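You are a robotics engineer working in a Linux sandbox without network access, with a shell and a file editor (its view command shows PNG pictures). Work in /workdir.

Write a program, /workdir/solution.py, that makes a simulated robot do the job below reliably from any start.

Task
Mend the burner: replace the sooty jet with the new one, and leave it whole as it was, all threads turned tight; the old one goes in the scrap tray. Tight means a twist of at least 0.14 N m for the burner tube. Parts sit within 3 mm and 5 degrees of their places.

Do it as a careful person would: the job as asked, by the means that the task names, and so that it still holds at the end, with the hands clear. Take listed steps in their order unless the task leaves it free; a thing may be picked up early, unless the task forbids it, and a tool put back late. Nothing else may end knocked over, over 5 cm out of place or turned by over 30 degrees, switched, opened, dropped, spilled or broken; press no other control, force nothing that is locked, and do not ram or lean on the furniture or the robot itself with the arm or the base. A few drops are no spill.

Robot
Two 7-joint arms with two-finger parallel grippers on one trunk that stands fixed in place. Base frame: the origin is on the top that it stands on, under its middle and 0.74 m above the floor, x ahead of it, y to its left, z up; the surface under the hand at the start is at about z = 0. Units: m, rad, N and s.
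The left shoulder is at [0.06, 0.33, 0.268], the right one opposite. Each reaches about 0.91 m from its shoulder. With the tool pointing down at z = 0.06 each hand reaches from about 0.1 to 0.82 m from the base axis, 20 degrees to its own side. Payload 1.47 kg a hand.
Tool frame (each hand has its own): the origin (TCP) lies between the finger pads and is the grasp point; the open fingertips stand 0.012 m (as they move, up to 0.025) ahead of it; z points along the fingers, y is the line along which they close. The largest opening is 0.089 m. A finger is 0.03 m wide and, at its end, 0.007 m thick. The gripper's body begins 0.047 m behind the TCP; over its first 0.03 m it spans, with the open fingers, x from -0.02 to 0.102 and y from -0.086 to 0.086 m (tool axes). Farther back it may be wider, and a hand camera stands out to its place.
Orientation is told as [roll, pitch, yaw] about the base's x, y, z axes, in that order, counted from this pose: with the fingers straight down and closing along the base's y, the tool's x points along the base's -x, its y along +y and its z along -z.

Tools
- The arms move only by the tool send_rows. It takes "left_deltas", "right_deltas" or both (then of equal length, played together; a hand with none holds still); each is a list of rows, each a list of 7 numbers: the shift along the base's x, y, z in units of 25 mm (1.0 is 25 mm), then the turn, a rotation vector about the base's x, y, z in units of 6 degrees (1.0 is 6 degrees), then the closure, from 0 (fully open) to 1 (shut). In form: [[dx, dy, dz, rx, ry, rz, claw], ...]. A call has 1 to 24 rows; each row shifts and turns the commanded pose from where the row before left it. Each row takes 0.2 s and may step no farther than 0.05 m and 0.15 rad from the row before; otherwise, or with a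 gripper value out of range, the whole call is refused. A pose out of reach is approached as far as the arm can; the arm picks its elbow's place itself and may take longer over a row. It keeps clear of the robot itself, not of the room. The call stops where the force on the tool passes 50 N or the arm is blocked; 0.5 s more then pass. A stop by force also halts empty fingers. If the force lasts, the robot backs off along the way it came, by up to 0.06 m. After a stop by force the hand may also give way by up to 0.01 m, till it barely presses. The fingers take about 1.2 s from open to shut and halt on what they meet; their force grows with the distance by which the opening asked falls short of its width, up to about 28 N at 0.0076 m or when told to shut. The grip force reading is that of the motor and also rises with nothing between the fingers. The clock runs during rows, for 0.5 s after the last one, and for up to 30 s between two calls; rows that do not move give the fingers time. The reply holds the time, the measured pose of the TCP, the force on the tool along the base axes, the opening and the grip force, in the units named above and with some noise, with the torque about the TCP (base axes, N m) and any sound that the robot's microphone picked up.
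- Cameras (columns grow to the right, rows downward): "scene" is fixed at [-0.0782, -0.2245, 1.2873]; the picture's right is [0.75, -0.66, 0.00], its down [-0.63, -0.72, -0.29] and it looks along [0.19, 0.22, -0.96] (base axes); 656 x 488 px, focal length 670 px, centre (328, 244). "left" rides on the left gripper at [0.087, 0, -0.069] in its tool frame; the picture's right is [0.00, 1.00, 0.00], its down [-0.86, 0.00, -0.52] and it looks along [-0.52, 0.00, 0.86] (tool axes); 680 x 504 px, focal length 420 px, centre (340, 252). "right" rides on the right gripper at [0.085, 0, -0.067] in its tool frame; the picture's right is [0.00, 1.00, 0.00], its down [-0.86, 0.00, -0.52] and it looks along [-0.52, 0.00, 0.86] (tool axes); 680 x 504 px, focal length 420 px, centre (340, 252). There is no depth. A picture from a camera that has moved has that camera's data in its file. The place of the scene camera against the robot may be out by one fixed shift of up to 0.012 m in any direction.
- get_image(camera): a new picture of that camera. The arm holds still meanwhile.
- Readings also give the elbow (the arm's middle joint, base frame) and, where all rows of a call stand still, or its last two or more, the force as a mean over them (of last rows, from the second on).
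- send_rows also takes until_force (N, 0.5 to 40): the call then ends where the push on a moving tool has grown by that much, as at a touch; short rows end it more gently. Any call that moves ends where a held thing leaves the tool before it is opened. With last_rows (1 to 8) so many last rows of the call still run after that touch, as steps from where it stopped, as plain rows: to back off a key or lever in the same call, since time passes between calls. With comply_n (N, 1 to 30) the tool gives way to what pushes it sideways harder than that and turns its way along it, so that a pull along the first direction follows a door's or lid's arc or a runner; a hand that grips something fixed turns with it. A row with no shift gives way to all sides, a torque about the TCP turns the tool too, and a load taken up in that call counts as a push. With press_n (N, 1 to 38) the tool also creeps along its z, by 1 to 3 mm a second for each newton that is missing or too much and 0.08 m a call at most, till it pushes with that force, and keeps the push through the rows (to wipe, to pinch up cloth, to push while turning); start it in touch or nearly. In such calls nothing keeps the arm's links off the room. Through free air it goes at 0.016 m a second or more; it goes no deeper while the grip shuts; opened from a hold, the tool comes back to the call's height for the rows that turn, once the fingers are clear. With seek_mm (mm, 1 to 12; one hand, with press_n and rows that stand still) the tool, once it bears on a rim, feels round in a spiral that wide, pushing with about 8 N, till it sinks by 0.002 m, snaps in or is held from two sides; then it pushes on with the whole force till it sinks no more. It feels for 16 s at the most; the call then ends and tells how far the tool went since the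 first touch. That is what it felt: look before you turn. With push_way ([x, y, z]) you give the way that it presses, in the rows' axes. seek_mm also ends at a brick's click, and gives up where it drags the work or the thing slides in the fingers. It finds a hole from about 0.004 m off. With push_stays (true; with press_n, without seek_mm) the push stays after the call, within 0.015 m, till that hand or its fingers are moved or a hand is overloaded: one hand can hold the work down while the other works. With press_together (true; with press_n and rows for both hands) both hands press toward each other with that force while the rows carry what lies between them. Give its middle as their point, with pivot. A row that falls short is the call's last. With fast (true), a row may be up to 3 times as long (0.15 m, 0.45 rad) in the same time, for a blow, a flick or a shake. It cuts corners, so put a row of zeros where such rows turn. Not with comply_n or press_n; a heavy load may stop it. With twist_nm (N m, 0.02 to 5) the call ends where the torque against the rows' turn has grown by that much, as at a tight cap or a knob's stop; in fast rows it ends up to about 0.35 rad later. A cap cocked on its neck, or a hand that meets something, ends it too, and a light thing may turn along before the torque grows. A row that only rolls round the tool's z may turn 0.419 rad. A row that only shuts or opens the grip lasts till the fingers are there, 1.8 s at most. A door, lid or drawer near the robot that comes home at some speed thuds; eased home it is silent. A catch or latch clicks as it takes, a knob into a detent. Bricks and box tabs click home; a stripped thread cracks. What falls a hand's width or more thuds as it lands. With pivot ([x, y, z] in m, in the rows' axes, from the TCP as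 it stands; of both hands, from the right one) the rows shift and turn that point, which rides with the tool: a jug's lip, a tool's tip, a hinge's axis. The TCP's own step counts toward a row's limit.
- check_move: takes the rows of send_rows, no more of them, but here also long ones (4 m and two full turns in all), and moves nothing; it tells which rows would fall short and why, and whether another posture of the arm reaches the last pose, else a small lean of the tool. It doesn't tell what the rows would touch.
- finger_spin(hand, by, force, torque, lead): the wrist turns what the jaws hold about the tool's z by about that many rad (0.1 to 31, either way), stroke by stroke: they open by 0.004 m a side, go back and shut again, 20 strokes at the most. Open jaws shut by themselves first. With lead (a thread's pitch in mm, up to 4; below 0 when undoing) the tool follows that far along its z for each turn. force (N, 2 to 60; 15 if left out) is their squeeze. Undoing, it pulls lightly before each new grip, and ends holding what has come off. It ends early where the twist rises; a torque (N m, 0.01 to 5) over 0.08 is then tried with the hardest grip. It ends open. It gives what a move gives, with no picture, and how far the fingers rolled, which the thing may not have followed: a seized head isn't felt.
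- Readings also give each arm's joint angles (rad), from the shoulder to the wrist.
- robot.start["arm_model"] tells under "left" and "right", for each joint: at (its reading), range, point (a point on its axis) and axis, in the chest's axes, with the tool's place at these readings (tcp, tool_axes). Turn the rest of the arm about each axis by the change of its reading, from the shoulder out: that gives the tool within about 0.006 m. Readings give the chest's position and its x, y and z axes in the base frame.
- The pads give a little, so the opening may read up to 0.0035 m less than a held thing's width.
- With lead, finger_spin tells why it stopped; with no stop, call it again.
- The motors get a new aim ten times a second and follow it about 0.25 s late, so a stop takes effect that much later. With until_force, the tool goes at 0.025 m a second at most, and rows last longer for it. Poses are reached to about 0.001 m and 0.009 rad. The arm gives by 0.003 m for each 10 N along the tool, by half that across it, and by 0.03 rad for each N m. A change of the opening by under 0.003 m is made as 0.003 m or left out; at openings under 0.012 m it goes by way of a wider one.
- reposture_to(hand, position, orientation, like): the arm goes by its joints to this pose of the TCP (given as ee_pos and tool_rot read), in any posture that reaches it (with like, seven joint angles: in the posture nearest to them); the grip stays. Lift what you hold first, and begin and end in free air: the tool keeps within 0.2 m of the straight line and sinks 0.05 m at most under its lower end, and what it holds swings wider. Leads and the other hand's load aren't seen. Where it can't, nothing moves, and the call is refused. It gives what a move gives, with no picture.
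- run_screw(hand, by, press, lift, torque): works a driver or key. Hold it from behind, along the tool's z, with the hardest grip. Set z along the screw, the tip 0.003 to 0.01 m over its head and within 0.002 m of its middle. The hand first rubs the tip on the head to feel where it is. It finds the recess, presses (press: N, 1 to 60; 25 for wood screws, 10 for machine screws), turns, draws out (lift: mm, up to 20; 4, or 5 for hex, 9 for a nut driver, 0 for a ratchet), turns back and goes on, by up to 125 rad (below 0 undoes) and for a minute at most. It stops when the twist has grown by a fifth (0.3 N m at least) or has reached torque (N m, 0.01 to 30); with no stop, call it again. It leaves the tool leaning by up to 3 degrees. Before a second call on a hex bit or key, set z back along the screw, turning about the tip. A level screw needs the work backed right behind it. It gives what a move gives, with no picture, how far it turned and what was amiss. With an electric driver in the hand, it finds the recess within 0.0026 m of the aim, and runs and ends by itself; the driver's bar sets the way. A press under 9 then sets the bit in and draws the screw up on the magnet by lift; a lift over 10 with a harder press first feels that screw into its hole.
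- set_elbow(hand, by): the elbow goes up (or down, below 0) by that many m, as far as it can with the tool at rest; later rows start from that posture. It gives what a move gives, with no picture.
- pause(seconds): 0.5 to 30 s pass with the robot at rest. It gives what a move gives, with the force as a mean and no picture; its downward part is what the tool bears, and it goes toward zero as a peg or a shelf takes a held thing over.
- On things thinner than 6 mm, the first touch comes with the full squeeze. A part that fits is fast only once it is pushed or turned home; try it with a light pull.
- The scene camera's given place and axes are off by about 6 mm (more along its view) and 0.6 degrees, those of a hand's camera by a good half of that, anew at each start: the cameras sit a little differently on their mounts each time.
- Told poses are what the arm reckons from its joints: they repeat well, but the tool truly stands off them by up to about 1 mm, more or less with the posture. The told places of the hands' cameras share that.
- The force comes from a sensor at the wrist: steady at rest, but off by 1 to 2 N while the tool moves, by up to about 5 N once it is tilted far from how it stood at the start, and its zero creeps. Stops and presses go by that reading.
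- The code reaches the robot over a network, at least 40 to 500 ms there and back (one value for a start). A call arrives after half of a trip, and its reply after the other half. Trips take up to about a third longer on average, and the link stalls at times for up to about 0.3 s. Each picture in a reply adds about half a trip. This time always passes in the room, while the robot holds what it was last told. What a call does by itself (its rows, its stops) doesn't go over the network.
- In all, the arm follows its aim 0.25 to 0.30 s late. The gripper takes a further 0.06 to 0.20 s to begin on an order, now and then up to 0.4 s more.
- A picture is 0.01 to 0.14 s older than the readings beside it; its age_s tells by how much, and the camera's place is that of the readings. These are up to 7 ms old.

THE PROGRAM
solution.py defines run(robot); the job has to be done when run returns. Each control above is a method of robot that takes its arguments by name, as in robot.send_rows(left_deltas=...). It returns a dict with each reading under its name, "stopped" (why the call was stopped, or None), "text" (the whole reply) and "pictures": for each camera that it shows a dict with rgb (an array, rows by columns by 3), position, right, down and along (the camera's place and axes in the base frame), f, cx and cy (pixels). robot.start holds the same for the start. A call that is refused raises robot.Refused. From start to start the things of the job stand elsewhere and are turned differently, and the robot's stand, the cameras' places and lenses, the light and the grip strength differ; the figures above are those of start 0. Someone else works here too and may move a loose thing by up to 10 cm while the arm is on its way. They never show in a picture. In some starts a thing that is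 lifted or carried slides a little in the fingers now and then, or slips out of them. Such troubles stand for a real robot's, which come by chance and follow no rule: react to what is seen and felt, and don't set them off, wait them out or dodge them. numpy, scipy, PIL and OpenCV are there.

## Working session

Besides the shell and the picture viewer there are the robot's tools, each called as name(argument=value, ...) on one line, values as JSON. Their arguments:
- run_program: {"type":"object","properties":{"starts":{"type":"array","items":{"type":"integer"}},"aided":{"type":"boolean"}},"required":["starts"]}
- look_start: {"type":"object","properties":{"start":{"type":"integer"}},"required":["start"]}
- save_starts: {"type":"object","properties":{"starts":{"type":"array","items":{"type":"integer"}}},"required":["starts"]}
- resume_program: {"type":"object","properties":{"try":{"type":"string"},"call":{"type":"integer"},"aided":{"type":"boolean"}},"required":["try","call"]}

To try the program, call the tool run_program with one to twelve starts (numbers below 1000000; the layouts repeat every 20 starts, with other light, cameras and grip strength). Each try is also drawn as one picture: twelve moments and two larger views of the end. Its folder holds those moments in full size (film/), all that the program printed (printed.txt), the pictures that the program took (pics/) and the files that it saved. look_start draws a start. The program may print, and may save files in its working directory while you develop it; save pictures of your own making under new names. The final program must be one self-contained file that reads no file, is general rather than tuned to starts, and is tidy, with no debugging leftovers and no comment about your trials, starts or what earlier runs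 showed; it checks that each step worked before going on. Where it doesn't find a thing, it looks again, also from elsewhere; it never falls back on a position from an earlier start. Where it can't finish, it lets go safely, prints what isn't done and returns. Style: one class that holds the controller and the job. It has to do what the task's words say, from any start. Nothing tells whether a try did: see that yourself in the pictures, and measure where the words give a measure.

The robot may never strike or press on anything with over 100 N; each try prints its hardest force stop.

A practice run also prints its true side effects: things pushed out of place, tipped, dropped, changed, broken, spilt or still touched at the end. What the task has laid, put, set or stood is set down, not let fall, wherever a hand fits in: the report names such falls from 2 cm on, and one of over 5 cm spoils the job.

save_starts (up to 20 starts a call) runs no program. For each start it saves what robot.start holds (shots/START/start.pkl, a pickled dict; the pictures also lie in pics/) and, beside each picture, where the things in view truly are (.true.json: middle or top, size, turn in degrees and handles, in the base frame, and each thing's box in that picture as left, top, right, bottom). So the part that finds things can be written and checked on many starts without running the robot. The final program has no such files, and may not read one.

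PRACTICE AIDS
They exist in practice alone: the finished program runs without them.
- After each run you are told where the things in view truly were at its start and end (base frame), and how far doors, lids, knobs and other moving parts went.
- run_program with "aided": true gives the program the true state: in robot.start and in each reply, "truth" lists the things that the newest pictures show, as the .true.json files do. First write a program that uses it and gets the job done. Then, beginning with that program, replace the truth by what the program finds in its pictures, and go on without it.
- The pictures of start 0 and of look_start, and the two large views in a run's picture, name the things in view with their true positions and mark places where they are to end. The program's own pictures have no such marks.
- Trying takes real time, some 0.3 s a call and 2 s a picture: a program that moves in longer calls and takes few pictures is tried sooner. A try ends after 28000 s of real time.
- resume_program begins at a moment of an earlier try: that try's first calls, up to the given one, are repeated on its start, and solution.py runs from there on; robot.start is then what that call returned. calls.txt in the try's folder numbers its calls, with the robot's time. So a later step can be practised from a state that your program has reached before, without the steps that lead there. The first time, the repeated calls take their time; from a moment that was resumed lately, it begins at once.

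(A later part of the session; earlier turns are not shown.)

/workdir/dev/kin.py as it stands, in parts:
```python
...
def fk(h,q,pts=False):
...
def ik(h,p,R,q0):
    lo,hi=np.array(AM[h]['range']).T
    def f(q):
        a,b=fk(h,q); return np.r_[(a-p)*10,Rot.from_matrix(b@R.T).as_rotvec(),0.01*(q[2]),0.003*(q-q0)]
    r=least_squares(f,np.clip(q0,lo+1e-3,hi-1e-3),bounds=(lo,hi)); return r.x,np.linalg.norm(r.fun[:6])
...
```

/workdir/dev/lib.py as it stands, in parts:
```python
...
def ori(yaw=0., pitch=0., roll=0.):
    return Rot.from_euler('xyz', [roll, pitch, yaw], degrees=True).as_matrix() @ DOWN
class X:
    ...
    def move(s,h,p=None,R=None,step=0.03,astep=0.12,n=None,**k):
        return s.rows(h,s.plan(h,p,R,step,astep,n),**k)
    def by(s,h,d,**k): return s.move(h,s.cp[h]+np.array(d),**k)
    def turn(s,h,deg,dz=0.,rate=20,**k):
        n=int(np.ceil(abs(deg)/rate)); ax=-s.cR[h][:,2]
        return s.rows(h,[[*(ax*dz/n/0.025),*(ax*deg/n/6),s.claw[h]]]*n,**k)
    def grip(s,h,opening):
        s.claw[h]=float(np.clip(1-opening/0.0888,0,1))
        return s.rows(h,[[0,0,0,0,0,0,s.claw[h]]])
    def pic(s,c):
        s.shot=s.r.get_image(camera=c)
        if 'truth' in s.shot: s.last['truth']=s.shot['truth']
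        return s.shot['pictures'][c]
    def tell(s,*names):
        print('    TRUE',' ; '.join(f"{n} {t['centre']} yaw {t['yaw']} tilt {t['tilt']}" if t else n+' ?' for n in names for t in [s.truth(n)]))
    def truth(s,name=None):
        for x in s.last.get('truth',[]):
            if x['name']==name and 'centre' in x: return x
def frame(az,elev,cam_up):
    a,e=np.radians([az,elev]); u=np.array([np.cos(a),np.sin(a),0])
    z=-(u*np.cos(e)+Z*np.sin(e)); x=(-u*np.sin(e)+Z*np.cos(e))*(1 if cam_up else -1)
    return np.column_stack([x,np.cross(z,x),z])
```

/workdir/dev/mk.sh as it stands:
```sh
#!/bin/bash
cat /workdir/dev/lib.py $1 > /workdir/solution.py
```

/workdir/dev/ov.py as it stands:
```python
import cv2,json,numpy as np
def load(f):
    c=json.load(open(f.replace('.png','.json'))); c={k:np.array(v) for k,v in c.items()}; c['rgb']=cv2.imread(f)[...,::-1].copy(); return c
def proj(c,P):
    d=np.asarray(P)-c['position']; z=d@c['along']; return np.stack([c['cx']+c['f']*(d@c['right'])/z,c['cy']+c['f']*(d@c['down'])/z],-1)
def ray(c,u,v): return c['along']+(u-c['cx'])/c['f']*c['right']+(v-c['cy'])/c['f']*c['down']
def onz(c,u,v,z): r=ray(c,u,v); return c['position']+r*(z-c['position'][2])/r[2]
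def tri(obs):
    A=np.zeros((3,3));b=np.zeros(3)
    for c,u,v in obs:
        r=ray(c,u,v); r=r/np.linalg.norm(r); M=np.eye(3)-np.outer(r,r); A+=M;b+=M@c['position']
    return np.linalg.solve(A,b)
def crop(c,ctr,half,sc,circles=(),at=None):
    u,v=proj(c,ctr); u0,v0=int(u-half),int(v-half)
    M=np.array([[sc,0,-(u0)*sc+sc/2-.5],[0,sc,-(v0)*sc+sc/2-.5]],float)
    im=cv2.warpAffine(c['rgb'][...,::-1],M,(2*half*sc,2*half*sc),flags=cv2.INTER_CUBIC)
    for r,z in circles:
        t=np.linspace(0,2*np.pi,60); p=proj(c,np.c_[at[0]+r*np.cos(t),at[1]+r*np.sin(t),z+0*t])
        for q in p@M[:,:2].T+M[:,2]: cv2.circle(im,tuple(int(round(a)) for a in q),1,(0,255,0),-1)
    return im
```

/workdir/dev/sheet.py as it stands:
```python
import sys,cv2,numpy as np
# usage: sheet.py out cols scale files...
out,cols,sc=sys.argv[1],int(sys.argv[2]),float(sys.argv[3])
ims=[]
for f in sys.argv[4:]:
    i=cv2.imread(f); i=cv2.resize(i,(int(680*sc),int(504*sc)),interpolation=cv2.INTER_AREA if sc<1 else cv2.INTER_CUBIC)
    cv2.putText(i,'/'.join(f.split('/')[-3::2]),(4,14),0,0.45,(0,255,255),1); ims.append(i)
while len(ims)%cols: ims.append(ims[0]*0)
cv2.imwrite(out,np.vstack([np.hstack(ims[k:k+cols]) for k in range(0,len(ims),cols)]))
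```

resume_program(try="runs/009_start0", call=67, aided=true)

```text
start 0: the program ran to its end; ended at 142 s after 35 calls; force stops 0; side effects: bn tank is still touched; picture: runs/011_start0/film.png
truly, at the start (base frame, m): wind shield middle [0.285, 0.045, 0.109], turned -90.0 degrees; new jet middle [0.113, -0.131, 0.006], turned -45.0 degrees; burner tube middle [0.285, 0.045, 0.104], turned -90.0 degrees; scrap tray top [0.215, 0.205, 0.004], turned -90.0 degrees; bench burner middle [0.285, 0.045, 0.038], turned -90.0 degrees; burner leaflet middle [0.538, 0.105, 0.133], turned -84.0 degrees; small gas can middle [0.265, -0.235, 0.07], turned -90.0 degrees; scrap tray middle [0.215, 0.205, 0.009], turned -90.0 degrees
truly, at the end (base frame, m): wind shield middle [0.369, -0.1, 0.051], turned -90.0 degrees; new jet middle [0.113, -0.131, 0.006], turned -45.0 degrees; burner tube middle [0.15, 0.0, 0.04], turned 62.0 degrees; sooty jet middle [0.284, 0.044, 0.081], turned -62.0 degrees; scrap tray top [0.215, 0.205, 0.004], turned -90.0 degrees; bench burner middle [0.284, 0.044, 0.038], turned -62.0 degrees; scrap tray middle [0.215, 0.205, 0.009], turned -90.0 degrees; burner leaflet middle [0.538, 0.105, 0.133], turned -84.0 degrees; small gas can middle [0.265, -0.235, 0.07], turned -90.0 degrees
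[rows] t=119.8 l p=[283.9 107.  144. ] r=[  0.3 -44.8 -90. ] F=[-0.2, 0.0, 0.2] T=[0.0, -0.05, 0.02] op=52.0 gf=0.3 
[-0.36, -0.784, 0.74, 2.95, 1.452, 1.25, 0.974]
[rows] t=121.2 l p=[284.3  56.   99.1] r=[  0. -45. -90.] F=[-0.1, 0.0, 0.4] T=[0.03, -0.03, 0.02] op=52.0 gf=0.1 
[rows] t=123.3 l p=[284.1  55.9  84.6] r=[  0.  -44.9 -90. ] F=[-0.1, 0.0, 0.7] T=[0.01, -0.03, 0.03] op=52.0 gf=0.0 stopped in row 7 (left hand): the force on the tool changed by as much as was asked; the commanded pose now lies on the row's line, as far along as the tool got
corner [0.2841 0.0517 0.0591]
[rows] t=124.3 l p=[284.5  55.8  84.4] r=[ -0.1 -45.  -90. ] F=[-3.0, 1.6, 10.1] T=[0.02, 0.07, -0.01] op=52.8 gf=1.8 
    TRUE bench burner [0.284, 0.044, 0.038] yaw -62.0 tilt 0
[rows] t=126.7 r p=[282.4  45.1 124.2] r=[ -0.2  -0.5 100. ] F=[-0.5, -0.4, 1.3] T=[0.09, -0.06, 0.03] op=25.6 gf=0.0 stopped in row 5 (right hand): the force on the tool changed by as much as was asked (hand on the other arm); the commanded pose now lies on the row's line, as far along as the tool got
[rows] t=128.1 r p=[282.4  45.1 124.3] r=[ -0.2  -0.5 100. ] F=[0.2, 0.2, 0.3] T=[-0.03, 0.02, 0.01] op=0.0 gf=22.8 
0 0.1254 [0.0, 0.2, -0.2] [-0.3, -0.3, 0.3] 0.038 [0.284, 0.044, 0.081]
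1 0.1265 [0.0, 0.2, -0.1] [-0.3, -0.3, 0.3] 0.038 [0.284, 0.044, 0.081]
2 0.1274 [0.1, 0.2, -0.1] [-0.3, -0.1, 0.3] 0.038 [0.284, 0.044, 0.081]
3 0.1285 [0.0, 0.2, 0.2] [-0.3, 0.0, 0.2] 0.038 [0.284, 0.044, 0.081]
4 0.1295 [-0.1, 0.4, -0.1] [-0.3, 0.0, 0.4] 0.038 [0.284, 0.044, 0.081]
5 0.1307 [0.2, 0.0, 0.0] [-0.3, 0.0, 0.3] 0.038 [0.284, 0.044, 0.081]
6 0.1316 [0.0, -0.2, -0.1] [-0.2, 0.0, 0.3] 0.038 [0.284, 0.044, 0.081]
7 0.1325 [-0.1, 0.0, -0.1] [-0.3, 0.0, 0.3] 0.038 [0.284, 0.044, 0.081]
8 0.1338 [0.1, 0.3, 0.0] [-0.2, 0.0, 0.4] 0.038 [0.284, 0.044, 0.081]
9 0.1347 [0.2, -0.1, -0.3] [-0.2, 0.0, 0.4] 0.038 [0.284, 0.044, 0.081]
10 0.1355 [0.1, 0.3, 0.1] [-0.3, 0.0, 0.3] 0.038 [0.284, 0.044, 0.081]
11 0.1364 [-0.1, 0.4, -0.2] [-0.3, 0.0, 0.3] 0.038 [0.284, 0.044, 0.081]
12 0.1376 [0.2, 0.1, -0.1] [-0.2, 0.0, 0.4] 0.038 [0.284, 0.044, 0.081]
13 0.1386 [0.0, 0.2, 0.3] [-0.2, 0.1, 0.3] 0.038 [0.284, 0.044, 0.081]
    TRUE sooty jet [0.284, 0.044, 0.081] yaw -62.0 tilt 0 ; bench burner [0.284, 0.044, 0.038] yaw -62.0 tilt 0
```

```bash
cd /workdir; d=$(ls -d runs/* | tail -1); ls $d/pics | grep png | tail -8; python3 dev/sheet.py dev/a.png 3 0.66 $(ls $d/pics/*.png | tail -7 | head -6)
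```

```text
089_right.png
099_left.png
101_left.png
104_left.png
107_scene.png
109_right.png
110_left.png
128_left.png
```

View /workdir/dev/a.png

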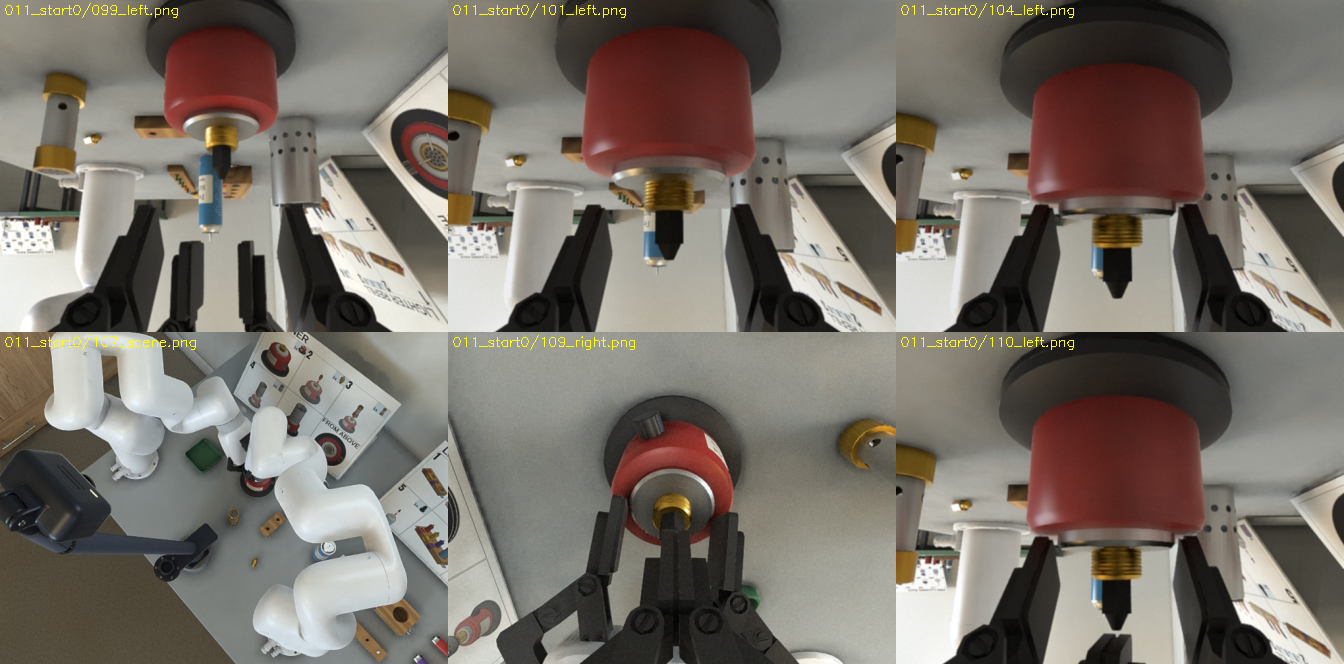

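```bash
cd /workdir; cat > dev/e8.py <<'E'
def run(robot):
    x=X(robot); x.quiet=True
    h,g='right','left'
    x.pic(h)
    B=np.array(x.truth('bench burner')['centre'])*[1,1,0]
    x.grip(h,0.024)
    x.move(h,B+0.18*Z,ori(-90)); x.turn(h,-180)
    x.move(g,[0.30,0.25,0.25]); x.turn(g,270)
    R=frame(90,48,False)
    tcp=lambda C:C-R@np.array([0.015,0,0.017])
    C=B+[0,0.008,0.040]
    x.quiet=False
    x.move(g,tcp(C+[0,0.05,0.06]),R); print(x.last['left_joint angles'])
    x.move(g,tcp(C+[0,0.015,0.018]),R)
    x.move(g,tcp(C),R,step=0.005,until_force=4); x.grip(g,0); x.pic(g); x.tell('bench burner')
    W=frame(-90,78,False); p=B+0.080*Z-W[:,2]*0.0245
    x.move(h,p+0.04*Z,W); x.pic(h)
    x.move(h,p,W,step=0.01,until_force=5); x.pic('scene')
    x.grip(h,0); x.pic(h); x.pic(g)
    x.quiet=True
    for i in range(14):
        x.by(h,[0,0,0.0015],n=1); l=x.last; print(i,l['right_ee_pos'][2],l['right_wrist_force'],l['left_wrist_force'],x.truth('bench burner')['centre'][2],(x.truth('sooty jet') or {}).get('centre'))
    x.by(h,[0,0,0.02],n=3); x.pic(g); x.tell('sooty jet','bench burner')
E
dev/mk.sh dev/e8.py
```

```text
(no output)
```

resume_program(try="runs/009_start0", call=67, aided=true)

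```text
start 0: the program ran to its end; ended at 142 s after 34 calls; force stops 0; side effects: bn tank is still touched; bn jet old is still touched; picture: runs/012_start0/film.png
truly, at the start (base frame, m): wind shield middle [0.285, 0.045, 0.109], turned -90.0 degrees; new jet middle [0.113, -0.131, 0.006], turned -45.0 degrees; burner tube middle [0.285, 0.045, 0.104], turned -90.0 degrees; scrap tray top [0.215, 0.205, 0.004], turned -90.0 degrees; bench burner middle [0.285, 0.045, 0.038], turned -90.0 degrees; burner leaflet middle [0.538, 0.105, 0.133], turned -84.0 degrees; small gas can middle [0.265, -0.235, 0.07], turned -90.0 degrees; scrap tray middle [0.215, 0.205, 0.009], turned -90.0 degrees
truly, at the end (base frame, m): wind shield middle [0.369, -0.1, 0.051], turned -90.0 degrees; new jet middle [0.113, -0.131, 0.006], turned -45.0 degrees; burner tube middle [0.15, 0.0, 0.04], turned 62.0 degrees; sooty jet middle [0.282, 0.044, 0.122], turned -61.0 degrees; scrap tray top [0.215, 0.205, 0.004], turned -90.0 degrees; bench burner middle [0.284, 0.045, 0.038], turned -62.0 degrees; scrap tray middle [0.215, 0.205, 0.009], turned -90.0 degrees; burner leaflet middle [0.538, 0.105, 0.133], turned -84.0 degrees; small gas can middle [0.265, -0.235, 0.07], turned -90.0 degrees
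[rows] t=118.3 l p=[283.7 103.1 122. ] r=[  0.  -41.8 -90.1] F=[0.1, 0.1, -0.1] T=[-0.01, 0.0, -0.01] op=88.8 gf=0.1 
[-0.353, -0.71, 0.822, 2.939, 1.489, 1.152, 0.96]
[rows] t=119.3 l p=[284.3  67.3  80.5] r=[  0.  -41.9 -90.2] F=[0.1, 0.1, 0.1] T=[0.01, -0.01, 0.01] op=88.8 gf=0.1 
[rows] t=121.0 l p=[283.9  52.3  62.9] r=[  0.1 -41.9 -90.2] F=[0.0, 0.0, 0.1] T=[0.02, -0.02, 0.01] op=88.8 gf=0.0 
[rows] t=123.0 l p=[284.4  52.5  63.1] r=[  0.2 -41.8 -90.2] F=[-0.4, 3.4, 5.9] T=[0.1, 0.14, 0.0] op=75.1 gf=27.8 
    TRUE bench burner [0.285, 0.044, 0.038] yaw -62.0 tilt 0
[rows] t=124.2 r p=[283.2  39.7 143.5] r=[  0.2 -12.2  90. ] F=[-0.1, 0.1, -0.3] T=[-0.01, -0.03, -0.01] op=23.6 gf=0.0 
[rows] t=126.9 r p=[282.3  39.5 103. ] r=[  0.2 -12.2  90. ] F=[0.0, 0.2, 0.0] T=[-0.03, -0.02, 0.01] op=23.6 gf=0.1 
[rows] t=128.3 r p=[283.3  39.9 103.2] r=[  0.  -12.2  90. ] F=[2.6, 0.5, -0.1] T=[-0.03, -0.09, -0.01] op=12.0 gf=27.2 
0 0.1032 [1.5, 1.3, -2.2] [-0.8, -0.7, 2.7] 0.038 [0.283, 0.044, 0.081]
1 0.1034 [1.8, 2.2, -6.7] [-1.8, -1.7, 2.2] 0.038 [0.283, 0.044, 0.081]
2 0.1039 [2.3, 2.3, -7.9] [-2.5, -2.2, 2.1] 0.038 [0.283, 0.043, 0.082]
3 0.1056 [2.5, 2.7, -8.1] [-2.8, -2.4, 2.2] 0.038 [0.282, 0.043, 0.083]
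4 0.1103 [0.3, -0.7, -0.2] [-2.1, -2.0, 2.7] 0.038 [0.283, 0.044, 0.088]
[rows] t=133.7 r p=[282.9  39.7 112. ] r=[  0.2 -12.2  90. ] F=[0.4, 0.3, -0.2] T=[-0.02, 0.0, 0.0] op=12.0 gf=28.0 heard: pop
5 0.112 [0.4, 0.3, -0.2] [-2.3, -1.5, 2.6] 0.038 [0.283, 0.044, 0.09]
6 0.1136 [0.1, 0.1, -0.2] [-1.7, -3.2, 0.7] 0.038 [0.283, 0.044, 0.091]
7 0.1154 [0.2, 0.0, 0.1] [-2.9, -1.0, 3.4] 0.038 [0.283, 0.044, 0.093]
8 0.1167 [0.1, 0.1, -0.3] [-1.9, -1.7, 2.2] 0.038 [0.283, 0.044, 0.094]
9 0.1182 [0.1, 0.2, -0.6] [-1.6, -1.7, 0.9] 0.038 [0.283, 0.044, 0.096]
10 0.1192 [0.1, 0.0, -0.2] [-2.6, 0.8, 2.1] 0.038 [0.283, 0.044, 0.097]
11 0.1214 [0.1, 0.0, -0.4] [0.2, 0.2, 0.1] 0.038 [0.283, 0.044, 0.099]
12 0.1222 [0.0, -0.1, -0.1] [0.7, 1.9, 1.1] 0.038 [0.283, 0.044, 0.1]
13 0.1246 [-0.1, 0.0, -0.3] [0.0, 2.3, 2.0] 0.038 [0.283, 0.044, 0.102]
    TRUE sooty jet [0.282, 0.044, 0.122] yaw -61.0 tilt 1 ; bench burner [0.284, 0.045, 0.038] yaw -62.0 tilt 0
```

```bash
cd /workdir; d=$(ls -d runs/* | tail -1); python3 dev/sheet.py dev/a.png 3 0.66 $(ls $d/pics/*.png | tail -6)
```

```text
(no output)
```

View /workdir/dev/a.png

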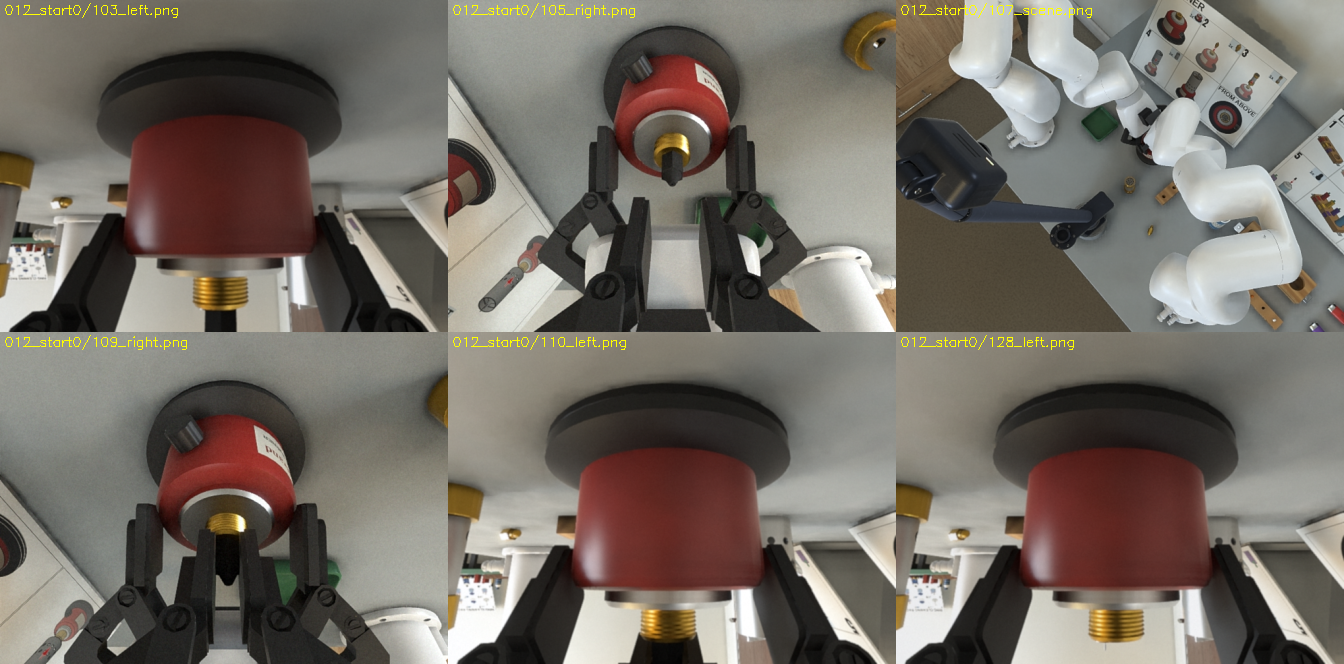

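```bash
cd /workdir; tail -2 runs/012_start0/calls.txt; python3 - <<'E'
import sys; sys.path.insert(0,'/workdir/dev')
from kin import *
for P in ([0.2,0.0],[0.22,-0.16],[0.36,-0.08]):
  print(P)
  for az in range(-180,180,45):
    # follow from vertical by continuation
    q=np.array([1,-0.2,0,2.6,0,0.8,0.]); 
    rad=np.degrees(np.arctan2(P[1]+.33,P[0]-.06)); yaw=((az+180-rad+180)%360)-180
    q[0]=np.radians(rad); q[6]=-np.radians(yaw)
    for el in (90,80,70,60,52,45):
        q,e=ik('right',np.r_[P,0.029],frame(az,el,True),q)
    W=fk('right',q,True)[2]
    print('  az',az,'rel',int((az-rad+180)%360-180),q,'err %.3f'%e,'wrist',W[5])
from ov import *
a=load('/workdir/runs/004_start0/pics/016_right.png')
print(onz(a,352,1288-1008,0.006),onz(a,331,1352-1008,0.006))
E
```

```text
100 141.7 s send_rows
101 141.8 s get_image
[0.2, 0.0]
  az -180 rel 112 [ 1.521  0.184  0.005  2.609 -1.279  0.83   2.66 ] err 0.000 wrist [ 0.073 -0.035  0.251]
  az -135 rel 157 [ 1.273  0.034  0.008  2.806 -2.422  0.535  2.86 ] err 0.000 wrist [ 0.128 -0.102  0.255]
  az -90 rel -157 [ 1.06   0.035 -0.008  2.805  2.391  0.54  -2.851] err 0.000 wrist [ 0.178 -0.123  0.255]
  az -45 rel -112 [ 0.815  0.189 -0.005  2.601  1.261  0.837 -2.66 ] err 0.000 wrist [ 0.265 -0.115  0.251]
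  az 0 rel -67 [ 0.847  0.416  0.     2.219  0.613  1.169 -2.736] err 0.000 wrist [ 0.325 -0.03   0.253]
  az 45 rel -22 [ 1.048  0.575  0.001  1.927  0.187  1.41  -2.983] err 0.000 wrist [0.294 0.077 0.257]
  az 90 rel 22 [ 1.296  0.573 -0.001  1.931 -0.196  1.407  2.976] err 0.000 wrist [0.187 0.121 0.257]
  az 135 rel 67 [ 1.496  0.411 -0.     2.227 -0.624  1.162  2.732] err 0.000 wrist [0.09  0.067 0.253]
[0.22, -0.16]
  az -180 rel 133 [ 1.307 -0.227  0.02   3.112 -1.55   0.752  2.775] err 0.000 wrist [ 0.096 -0.187  0.254]
  az -135 rel 178 [ 0.855 -0.373 -0.06   3.159 -3.054  0.354  3.054] err 0.085 wrist [ 0.153 -0.234  0.266]
  az -90 rel -136 [ 0.35  -0.253 -0.02   3.135  1.631  0.729 -2.772] err 0.000 wrist [ 0.193 -0.284  0.254]
  az -45 rel -91 [ 0.286  0.04  -0.008  2.801  0.855  0.96  -2.82 ] err 0.000 wrist [ 0.29  -0.264  0.255]
  az 0 rel -46 [ 0.503  0.227 -0.002  2.516  0.383  1.147 -2.936] err 0.000 wrist [ 0.342 -0.176  0.256]
  az 45 rel -1 [ 0.494  0.313  0.303  2.396 -0.07   1.235 -3.054] err 0.000 wrist [ 0.31  -0.079  0.257]
  az 90 rel 43 [ 1.106  0.237  0.002  2.5   -0.352  1.159  2.949] err 0.000 wrist [ 0.205 -0.038  0.256]
  az 135 rel 88 [ 1.334  0.058  0.008  2.776 -0.811  0.976  2.826] err 0.000 wrist [ 0.116 -0.089  0.255]
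[0.36, -0.08]
  az -180 rel 140 [ 0.888  0.142  0.007  2.669 -1.9    0.623  2.691] err 0.000 wrist [ 0.234 -0.113  0.252]
  az -135 rel -174 [ 0.597  0.499 -0.     2.93  -0.152 -1.069 -0.061] err 0.000 wrist [ 0.195 -0.238  0.15 ]
  az -90 rel -129 [ 0.441  0.176 -0.005  2.623  1.638  0.699 -2.647] err 0.000 wrist [ 0.324 -0.207  0.251]
  az -45 rel -84 [ 0.352  0.394  0.001  2.267  0.827  1.059 -2.639] err 0.000 wrist [ 0.424 -0.196  0.251]
  az 0 rel -39 [ 0.492  0.606  0.002  1.879  0.347  1.389 -2.843] err 0.000 wrist [ 0.483 -0.102  0.255]
  az 45 rel 5 [ 0.813  0.686 -0.107  1.734  0.009  1.508  3.054] err 0.000 wrist [0.441 0.01  0.257]
  az 90 rel 50 [ 0.942  0.565 -0.002  1.957 -0.443  1.325  2.78 ] err 0.000 wrist [0.333 0.044 0.254]
  az 135 rel 95 [ 1.043  0.339  0.     2.363 -0.974  0.973  2.62 ] err 0.000 wrist [ 0.243 -0.016  0.25 ]
[ 0.125 -0.124  0.006] [ 0.102 -0.138  0.006]
```

```bash
cd /workdir; ls; ls runs dev; cat dev/lib.py; cat dev/e8.py; cat dev/mk.sh
```

```text
dev
pics
runs
shots
solution.py
start0
dev:
a.png
e1.py
e2.py
e3.py
e4.py
e5.py
e6.py
e7.py
e8.py
kin.py
leaf.png
lib.py
mk.sh
ov.py
s2.py
sheet.py
sheet0.png
sheet1.png
sheet2.png
sheet3.png
sheet4.png
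summ.py

runs:
002_start1
003_start0
004_start0
005_start0
006_start0
007_start0
008_start0
009_start0
010_start0
011_start0
012_start0
import numpy as np, cv2, json
from scipy.spatial.transform import Rotation as Rot
np.set_printoptions(suppress=True,precision=4,linewidth=200)
DOWN = np.diag([-1.0, 1.0, -1.0]); Z=np.array([0,0,1.])
def ori(yaw=0., pitch=0., roll=0.):
    return Rot.from_euler('xyz', [roll, pitch, yaw], degrees=True).as_matrix() @ DOWN
class X:
    def __init__(s, robot):
        s.r = robot; s.last = robot.start
        if 'right_ee_pos' not in s.last: s.last=robot.pause(seconds=0.5)
        s.claw = {h: (1-s.last[h+'_opening']/0.0888 if s.last[h+'_grip_force']<5 else 1.0) for h in ('left','right')}
        s.cp={}; s.cR={}; s.quiet=False
        for h in s.claw: s.sync(h); s.claw[h]=float(np.clip(s.claw[h],0,1))
    def sync(s,h): s.cp[h]=s.pos(h); s.cR[h]=s.rot(h)
    def pos(s,h): return np.array(s.last[h+'_ee_pos'])
    def rot(s,h): return Rot.from_euler('xyz', s.last[h+'_tool_rot']).as_matrix() @ DOWN
    def show(s,tag,h):
        l=s.last
        extra=[x for x in l['text'].split('\n') if not x.startswith(('left_','right_','time_s','chest','right joints','left joints'))]
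        if not s.quiet or extra:
            print(f"[{tag}] t={l['time_s']} {h[0]} p={np.array(l[h+'_ee_pos'])*1000} r={np.degrees(l[h+'_tool_rot']).round(1)} F={l[h+'_wrist_force']} T={l[h+'_ft_torque']} op={l[h+'_opening']*1000:.1f} gf={l[h+'_grip_force']}", ' | '.join(extra)[:200])
    def call(s,name,h,**k):
        s.last=getattr(s.r,name)(**k); s.show(name,h)
        if name!='pause': s.sync(h)
        return s.last
    def rows(s,h,rows,**k):
        for i in range(0,len(rows),24):
            part=[list(map(float,r)) for r in rows[i:i+24]]
            s.last=s.r.send_rows(**{h+'_deltas':part},**k)
            s.show('rows',h)
            for r in part:
                s.cp[h]=s.cp[h]+np.array(r[:3])*0.025; s.cR[h]=Rot.from_rotvec(np.radians(r[3:6])*6).as_matrix()@s.cR[h]
            if s.last['stopped'] or 'press_n' in k or 'comply_n' in k or 'pivot' in k: s.sync(h)
            if s.last['stopped']: break
        return s.last
    def plan(s,h,p=None,R=None,step=0.03,astep=0.12,n=None):
        p0,R0=s.cp[h],s.cR[h]
        d=np.zeros(3) if p is None else np.array(p)-p0
        w=np.zeros(3) if R is None else Rot.from_matrix(R@R0.T).as_rotvec()
        n=n or int(max(1,np.ceil(np.linalg.norm(d)/step),np.ceil(np.linalg.norm(w)/astep)))
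        return [[*(d/n/0.025),*(np.degrees(w)/n/6),s.claw[h]]]*n
    def move(s,h,p=None,R=None,step=0.03,astep=0.12,n=None,**k):
        return s.rows(h,s.plan(h,p,R,step,astep,n),**k)
    def by(s,h,d,**k): return s.move(h,s.cp[h]+np.array(d),**k)
    def turn(s,h,deg,dz=0.,rate=20,**k):
        n=int(np.ceil(abs(deg)/rate)); ax=-s.cR[h][:,2]
        return s.rows(h,[[*(ax*dz/n/0.025),*(ax*deg/n/6),s.claw[h]]]*n,**k)
    def grip(s,h,opening):
        s.claw[h]=float(np.clip(1-opening/0.0888,0,1))
        return s.rows(h,[[0,0,0,0,0,0,s.claw[h]]])
    def pic(s,c):
        s.shot=s.r.get_image(camera=c)
        if 'truth' in s.shot: s.last['truth']=s.shot['truth']
        return s.shot['pictures'][c]
    def tell(s,*names):
        print('    TRUE',' ; '.join(f"{n} {t['centre']} yaw {t['yaw']} tilt {t['tilt']}" if t else n+' ?' for n in names for t in [s.truth(n)]))
    def truth(s,name=None):
        for x in s.last.get('truth',[]):
            if x['name']==name and 'centre' in x: return x
def frame(az,elev,cam_up):
    a,e=np.radians([az,elev]); u=np.array([np.cos(a),np.sin(a),0])
    z=-(u*np.cos(e)+Z*np.sin(e)); x=(-u*np.sin(e)+Z*np.cos(e))*(1 if cam_up else -1)
    return np.column_stack([x,np.cross(z,x),z])
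def run(robot):
    x=X(robot); x.quiet=True
    h,g='right','left'
    x.pic(h)
    B=np.array(x.truth('bench burner')['centre'])*[1,1,0]
    x.grip(h,0.024)
    x.move(h,B+0.18*Z,ori(-90)); x.turn(h,-180)
    x.move(g,[0.30,0.25,0.25]); x.turn(g,270)
    R=frame(90,48,False)
    tcp=lambda C:C-R@np.array([0.015,0,0.017])
    C=B+[0,0.008,0.040]
    x.quiet=False
    x.move(g,tcp(C+[0,0.05,0.06]),R); print(x.last['left_joint angles'])
    x.move(g,tcp(C+[0,0.015,0.018]),R)
    x.move(g,tcp(C),R,step=0.005,until_force=4); x.grip(g,0); x.pic(g); x.tell('bench burner')
    W=frame(-90,78,False); p=B+0.080*Z-W[:,2]*0.0245
    x.move(h,p+0.04*Z,W); x.pic(h)
    x.move(h,p,W,step=0.01,until_force=5); x.pic('scene')
    x.grip(h,0); x.pic(h); x.pic(g)
    x.quiet=True
    for i in range(14):
        x.by(h,[0,0,0.0015],n=1); l=x.last; print(i,l['right_ee_pos'][2],l['right_wrist_force'],l['left_wrist_force'],x.truth('bench burner')['centre'][2],(x.truth('sooty jet') or {}).get('centre'))
    x.by(h,[0,0,0.02],n=3); x.pic(g); x.tell('sooty jet','bench burner')
#!/bin/bash
cat /workdir/dev/lib.py $1 > /workdir/solution.py
```

```bash
cd /workdir; cat dev/kin.py dev/ov.py dev/sheet.py; tail -30 runs/012_start0/calls.txt; tail -20 runs/012_start0/printed.txt
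```

```text
import numpy as np,pickle
from scipy.spatial.transform import Rotation as Rot
from scipy.optimize import least_squares
np.set_printoptions(suppress=True,precision=3,linewidth=200)
D=pickle.load(open('/workdir/shots/0/start.pkl','rb'))
AM=D['arm_model']; CH=np.array([0,0,0.268])
def fk(h,q,pts=False):
    m=AM[h]; R=np.eye(3); t=np.zeros(3); P=[]
    for i in range(7):
        p=np.array(m['point'][i]); a=np.array(m['axis'][i]); a=a/np.linalg.norm(a)
        P.append(R@p+t+CH)
        Ri=Rot.from_rotvec(a*(q[i]-m['at'][i])).as_matrix()
        t=t+R@(p-Ri@p); R=R@Ri
    out=(R@np.array(m['tcp'])+t+CH, R@np.array(m['tool_axes']).T)
    return out+(np.array(P),) if pts else out
def frame(az,elev,cam_up):
    # hand comes from azimuth az, elev degrees above the horizontal
    a,e=np.radians([az,elev]); u=np.array([np.cos(a),np.sin(a),0]); Z=np.array([0,0,1.])
    z=-(u*np.cos(e)+Z*np.sin(e)); x=(-u*np.sin(e)+Z*np.cos(e))*(1 if cam_up else -1)
    return np.column_stack([x,np.cross(z,x),z])
def ik(h,p,R,q0):
    lo,hi=np.array(AM[h]['range']).T
    def f(q):
        a,b=fk(h,q); return np.r_[(a-p)*10,Rot.from_matrix(b@R.T).as_rotvec(),0.01*(q[2]),0.003*(q-q0)]
    r=least_squares(f,np.clip(q0,lo+1e-3,hi-1e-3),bounds=(lo,hi)); return r.x,np.linalg.norm(r.fun[:6])
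if __name__=='__main__':
    for B in ([0.235,0.045],[0.235,0.145],[0.335,0.045],[0.335,0.145]):
        print('B',B)
        for h,az,el,up,z,q0 in [('left',90,42,0,.082,[.3,-.3,0,2.2,.5,1.5,2.2]),('left',105,42,0,.082,[.3,-.3,0,2.2,.5,1.5,2.2]),('left',170,42,0,.082,[1.2,-.3,0,2.2,-.5,1.5,-2.2]),
            ('right',-125,0,1,.1,[1,0,0,2.6,0,2.2,0]),('right',-125,25,1,.1,[1,0,0,2.6,0,2.2,0]),('right',-90,0,1,.1,[1,0,0,2.6,0,2.2,0]),('left',95,0,1,.1,[0,0,0,2.6,0,2.2,0]),('left',95,25,1,.1,[0,0,0,2.6,0,2.2,0])]:
            q,e=ik(h,np.r_[B,z],frame(az,el,up),np.array(q0,float)); P=fk(h,q,True)[2]
            print('  ',h,az,el,up,'q',q,'err %.3f'%e,'wrist',P[5],'elbow',P[3])
import cv2,json,numpy as np
def load(f):
    c=json.load(open(f.replace('.png','.json'))); c={k:np.array(v) for k,v in c.items()}; c['rgb']=cv2.imread(f)[...,::-1].copy(); return c
def proj(c,P):
    d=np.asarray(P)-c['position']; z=d@c['along']; return np.stack([c['cx']+c['f']*(d@c['right'])/z,c['cy']+c['f']*(d@c['down'])/z],-1)
def ray(c,u,v): return c['along']+(u-c['cx'])/c['f']*c['right']+(v-c['cy'])/c['f']*c['down']
def onz(c,u,v,z): r=ray(c,u,v); return c['position']+r*(z-c['position'][2])/r[2]
def tri(obs):
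    A=np.zeros((3,3));b=np.zeros(3)
    for c,u,v in obs:
        r=ray(c,u,v); r=r/np.linalg.norm(r); M=np.eye(3)-np.outer(r,r); A+=M;b+=M@c['position']
    return np.linalg.solve(A,b)
def crop(c,ctr,half,sc,circles=(),at=None):
    u,v=proj(c,ctr); u0,v0=int(u-half),int(v-half)
    M=np.array([[sc,0,-(u0)*sc+sc/2-.5],[0,sc,-(v0)*sc+sc/2-.5]],float)
    im=cv2.warpAffine(c['rgb'][...,::-1],M,(2*half*sc,2*half*sc),flags=cv2.INTER_CUBIC)
    for r,z in circles:
        t=np.linspace(0,2*np.pi,60); p=proj(c,np.c_[at[0]+r*np.cos(t),at[1]+r*np.sin(t),z+0*t])
        for q in p@M[:,:2].T+M[:,2]: cv2.circle(im,tuple(int(round(a)) for a in q),1,(0,255,0),-1)
    return im
import sys,cv2,numpy as np
# usage: sheet.py out cols scale files...
out,cols,sc=sys.argv[1],int(sys.argv[2]),float(sys.argv[3])
ims=[]
for f in sys.argv[4:]:
    i=cv2.imread(f); i=cv2.resize(i,(int(680*sc),int(504*sc)),interpolation=cv2.INTER_AREA if sc<1 else cv2.INTER_CUBIC)
    cv2.putText(i,'/'.join(f.split('/')[-3::2]),(4,14),0,0.45,(0,255,255),1); ims.append(i)
while len(ims)%cols: ims.append(ims[0]*0)
cv2.imwrite(out,np.vstack([np.hstack(ims[k:k+cols]) for k in range(0,len(ims),cols)]))
72 112.8 s send_rows
73 116.3 s send_rows
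74 118.3 s send_rows
75 119.3 s send_rows
76 121.0 s send_rows
77 123.0 s send_rows
78 123.1 s get_image
79 124.2 s send_rows
80 124.3 s get_image
81 126.9 s send_rows
82 127.0 s get_image
83 128.3 s send_rows
84 128.4 s get_image
85 128.6 s get_image
86 129.5 s send_rows
87 130.3 s send_rows
88 131.2 s send_rows
89 132.0 s send_rows
90 132.9 s send_rows
91 133.7 s send_rows
92 134.6 s send_rows
93 135.4 s send_rows
94 136.2 s send_rows
95 137.1 s send_rows
96 137.9 s send_rows
97 138.8 s send_rows
98 139.6 s send_rows
99 140.5 s send_rows
100 141.7 s send_rows
101 141.8 s get_image
    TRUE bench burner [0.285, 0.044, 0.038] yaw -62.0 tilt 0
[rows] t=124.2 r p=[283.2  39.7 143.5] r=[  0.2 -12.2  90. ] F=[-0.1, 0.1, -0.3] T=[-0.01, -0.03, -0.01] op=23.6 gf=0.0 
[rows] t=126.9 r p=[282.3  39.5 103. ] r=[  0.2 -12.2  90. ] F=[0.0, 0.2, 0.0] T=[-0.03, -0.02, 0.01] op=23.6 gf=0.1 
[rows] t=128.3 r p=[283.3  39.9 103.2] r=[  0.  -12.2  90. ] F=[2.6, 0.5, -0.1] T=[-0.03, -0.09, -0.01] op=12.0 gf=27.2 
0 0.1032 [1.5, 1.3, -2.2] [-0.8, -0.7, 2.7] 0.038 [0.283, 0.044, 0.081]
1 0.1034 [1.8, 2.2, -6.7] [-1.8, -1.7, 2.2] 0.038 [0.283, 0.044, 0.081]
2 0.1039 [2.3, 2.3, -7.9] [-2.5, -2.2, 2.1] 0.038 [0.283, 0.043, 0.082]
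3 0.1056 [2.5, 2.7, -8.1] [-2.8, -2.4, 2.2] 0.038 [0.282, 0.043, 0.083]
4 0.1103 [0.3, -0.7, -0.2] [-2.1, -2.0, 2.7] 0.038 [0.283, 0.044, 0.088]
[rows] t=133.7 r p=[282.9  39.7 112. ] r=[  0.2 -12.2  90. ] F=[0.4, 0.3, -0.2] T=[-0.02, 0.0, 0.0] op=12.0 gf=28.0 heard: pop
5 0.112 [0.4, 0.3, -0.2] [-2.3, -1.5, 2.6] 0.038 [0.283, 0.044, 0.09]
6 0.1136 [0.1, 0.1, -0.2] [-1.7, -3.2, 0.7] 0.038 [0.283, 0.044, 0.091]
7 0.1154 [0.2, 0.0, 0.1] [-2.9, -1.0, 3.4] 0.038 [0.283, 0.044, 0.093]
8 0.1167 [0.1, 0.1, -0.3] [-1.9, -1.7, 2.2] 0.038 [0.283, 0.044, 0.094]
9 0.1182 [0.1, 0.2, -0.6] [-1.6, -1.7, 0.9] 0.038 [0.283, 0.044, 0.096]
10 0.1192 [0.1, 0.0, -0.2] [-2.6, 0.8, 2.1] 0.038 [0.283, 0.044, 0.097]
11 0.1214 [0.1, 0.0, -0.4] [0.2, 0.2, 0.1] 0.038 [0.283, 0.044, 0.099]
12 0.1222 [0.0, -0.1, -0.1] [0.7, 1.9, 1.1] 0.038 [0.283, 0.044, 0.1]
13 0.1246 [-0.1, 0.0, -0.3] [0.0, 2.3, 2.0] 0.038 [0.283, 0.044, 0.102]
    TRUE sooty jet [0.282, 0.044, 0.122] yaw -61.0 tilt 1 ; bench burner [0.284, 0.045, 0.038] yaw -62.0 tilt 0
```

View /workdir/start0/pics/000_scene.png

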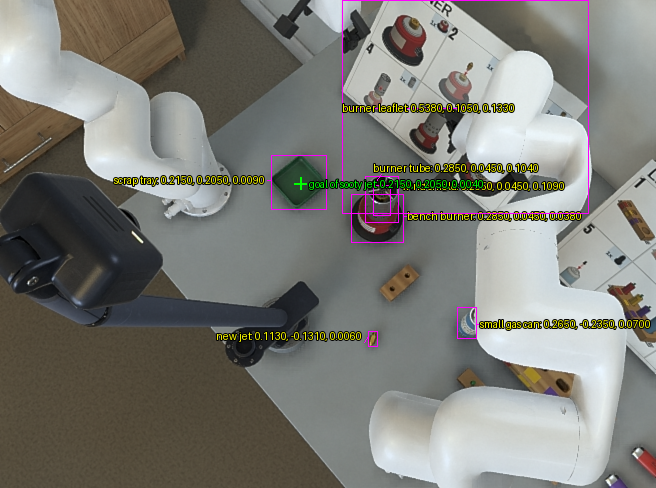

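```bash
cd /workdir; ls runs/012_start0 runs/012_start0/pics; python dev/sheet.py dev/a.png 3 0.8 runs/012_start0/pics/*.png; cat shots/0/pics/*scene*.true.json | head -c 3000
```

```text
runs/012_start0:
calls.txt
film
film.png
pics
printed.txt
solution.py

runs/012_start0/pics:
090_right.json
090_right.png
103_left.json
103_left.png
105_right.json
105_right.png
107_scene.json
107_scene.png
109_right.json
109_right.png
110_left.json
110_left.png
128_left.json
128_left.png
{"time_s": 0.0, "things": [{"name": "wind shield", "centre": [0.285, 0.045, 0.109], "size": [0.055, 0.055, 0.102], "yaw": -90.0, "tilt": 0, "foot_top_z": [0.058, 0.16], "box": [365, 176, 398, 222]}, {"name": "new jet", "centre": [0.113, -0.131, 0.006], "size": [0.012, 0.014, 0.03], "yaw": -45.0, "tilt": 90, "foot_top_z": [0.0, 0.012], "box": [368, 331, 377, 346]}, {"name": "burner tube", "centre": [0.285, 0.045, 0.104], "size": [0.032, 0.032, 0.08], "yaw": -90.0, "tilt": 0, "foot_top_z": [0.064, 0.144], "box": [373, 185, 390, 215]}, {"name": "scrap tray", "top": [0.215, 0.205, 0.004], "size": [0.078, 0.078], "yaw": -90.0}, {"name": "bench burner", "centre": [0.285, 0.045, 0.038], "size": [0.104, 0.104, 0.076], "yaw": -90.0, "tilt": 0, "foot_top_z": [0.0, 0.076], "box": [351, 194, 403, 242]}, {"name": "burner leaflet", "centre": [0.538, 0.105, 0.133], "size": [0.42, 0.193, 0.265], "yaw": -84.0, "tilt": 0, "foot_top_z": [0.0, 0.265], "box": [342, 0, 588, 213]}, {"name": "small gas can", "centre": [0.265, -0.235, 0.07], "size": [0.039, 0.039, 0.14], "yaw": -90.0, "tilt": 0, "foot_top_z": [0.0, 0.14], "box": [457, 307, 476, 338]}, {"name": "scrap tray", "centre": [0.215, 0.205, 0.009], "size": [0.085, 0.085, 0.018], "yaw": -90.0, "tilt": 0, "foot_top_z": [0.0, 0.018], "box": [271, 155, 326, 209]}]}
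```

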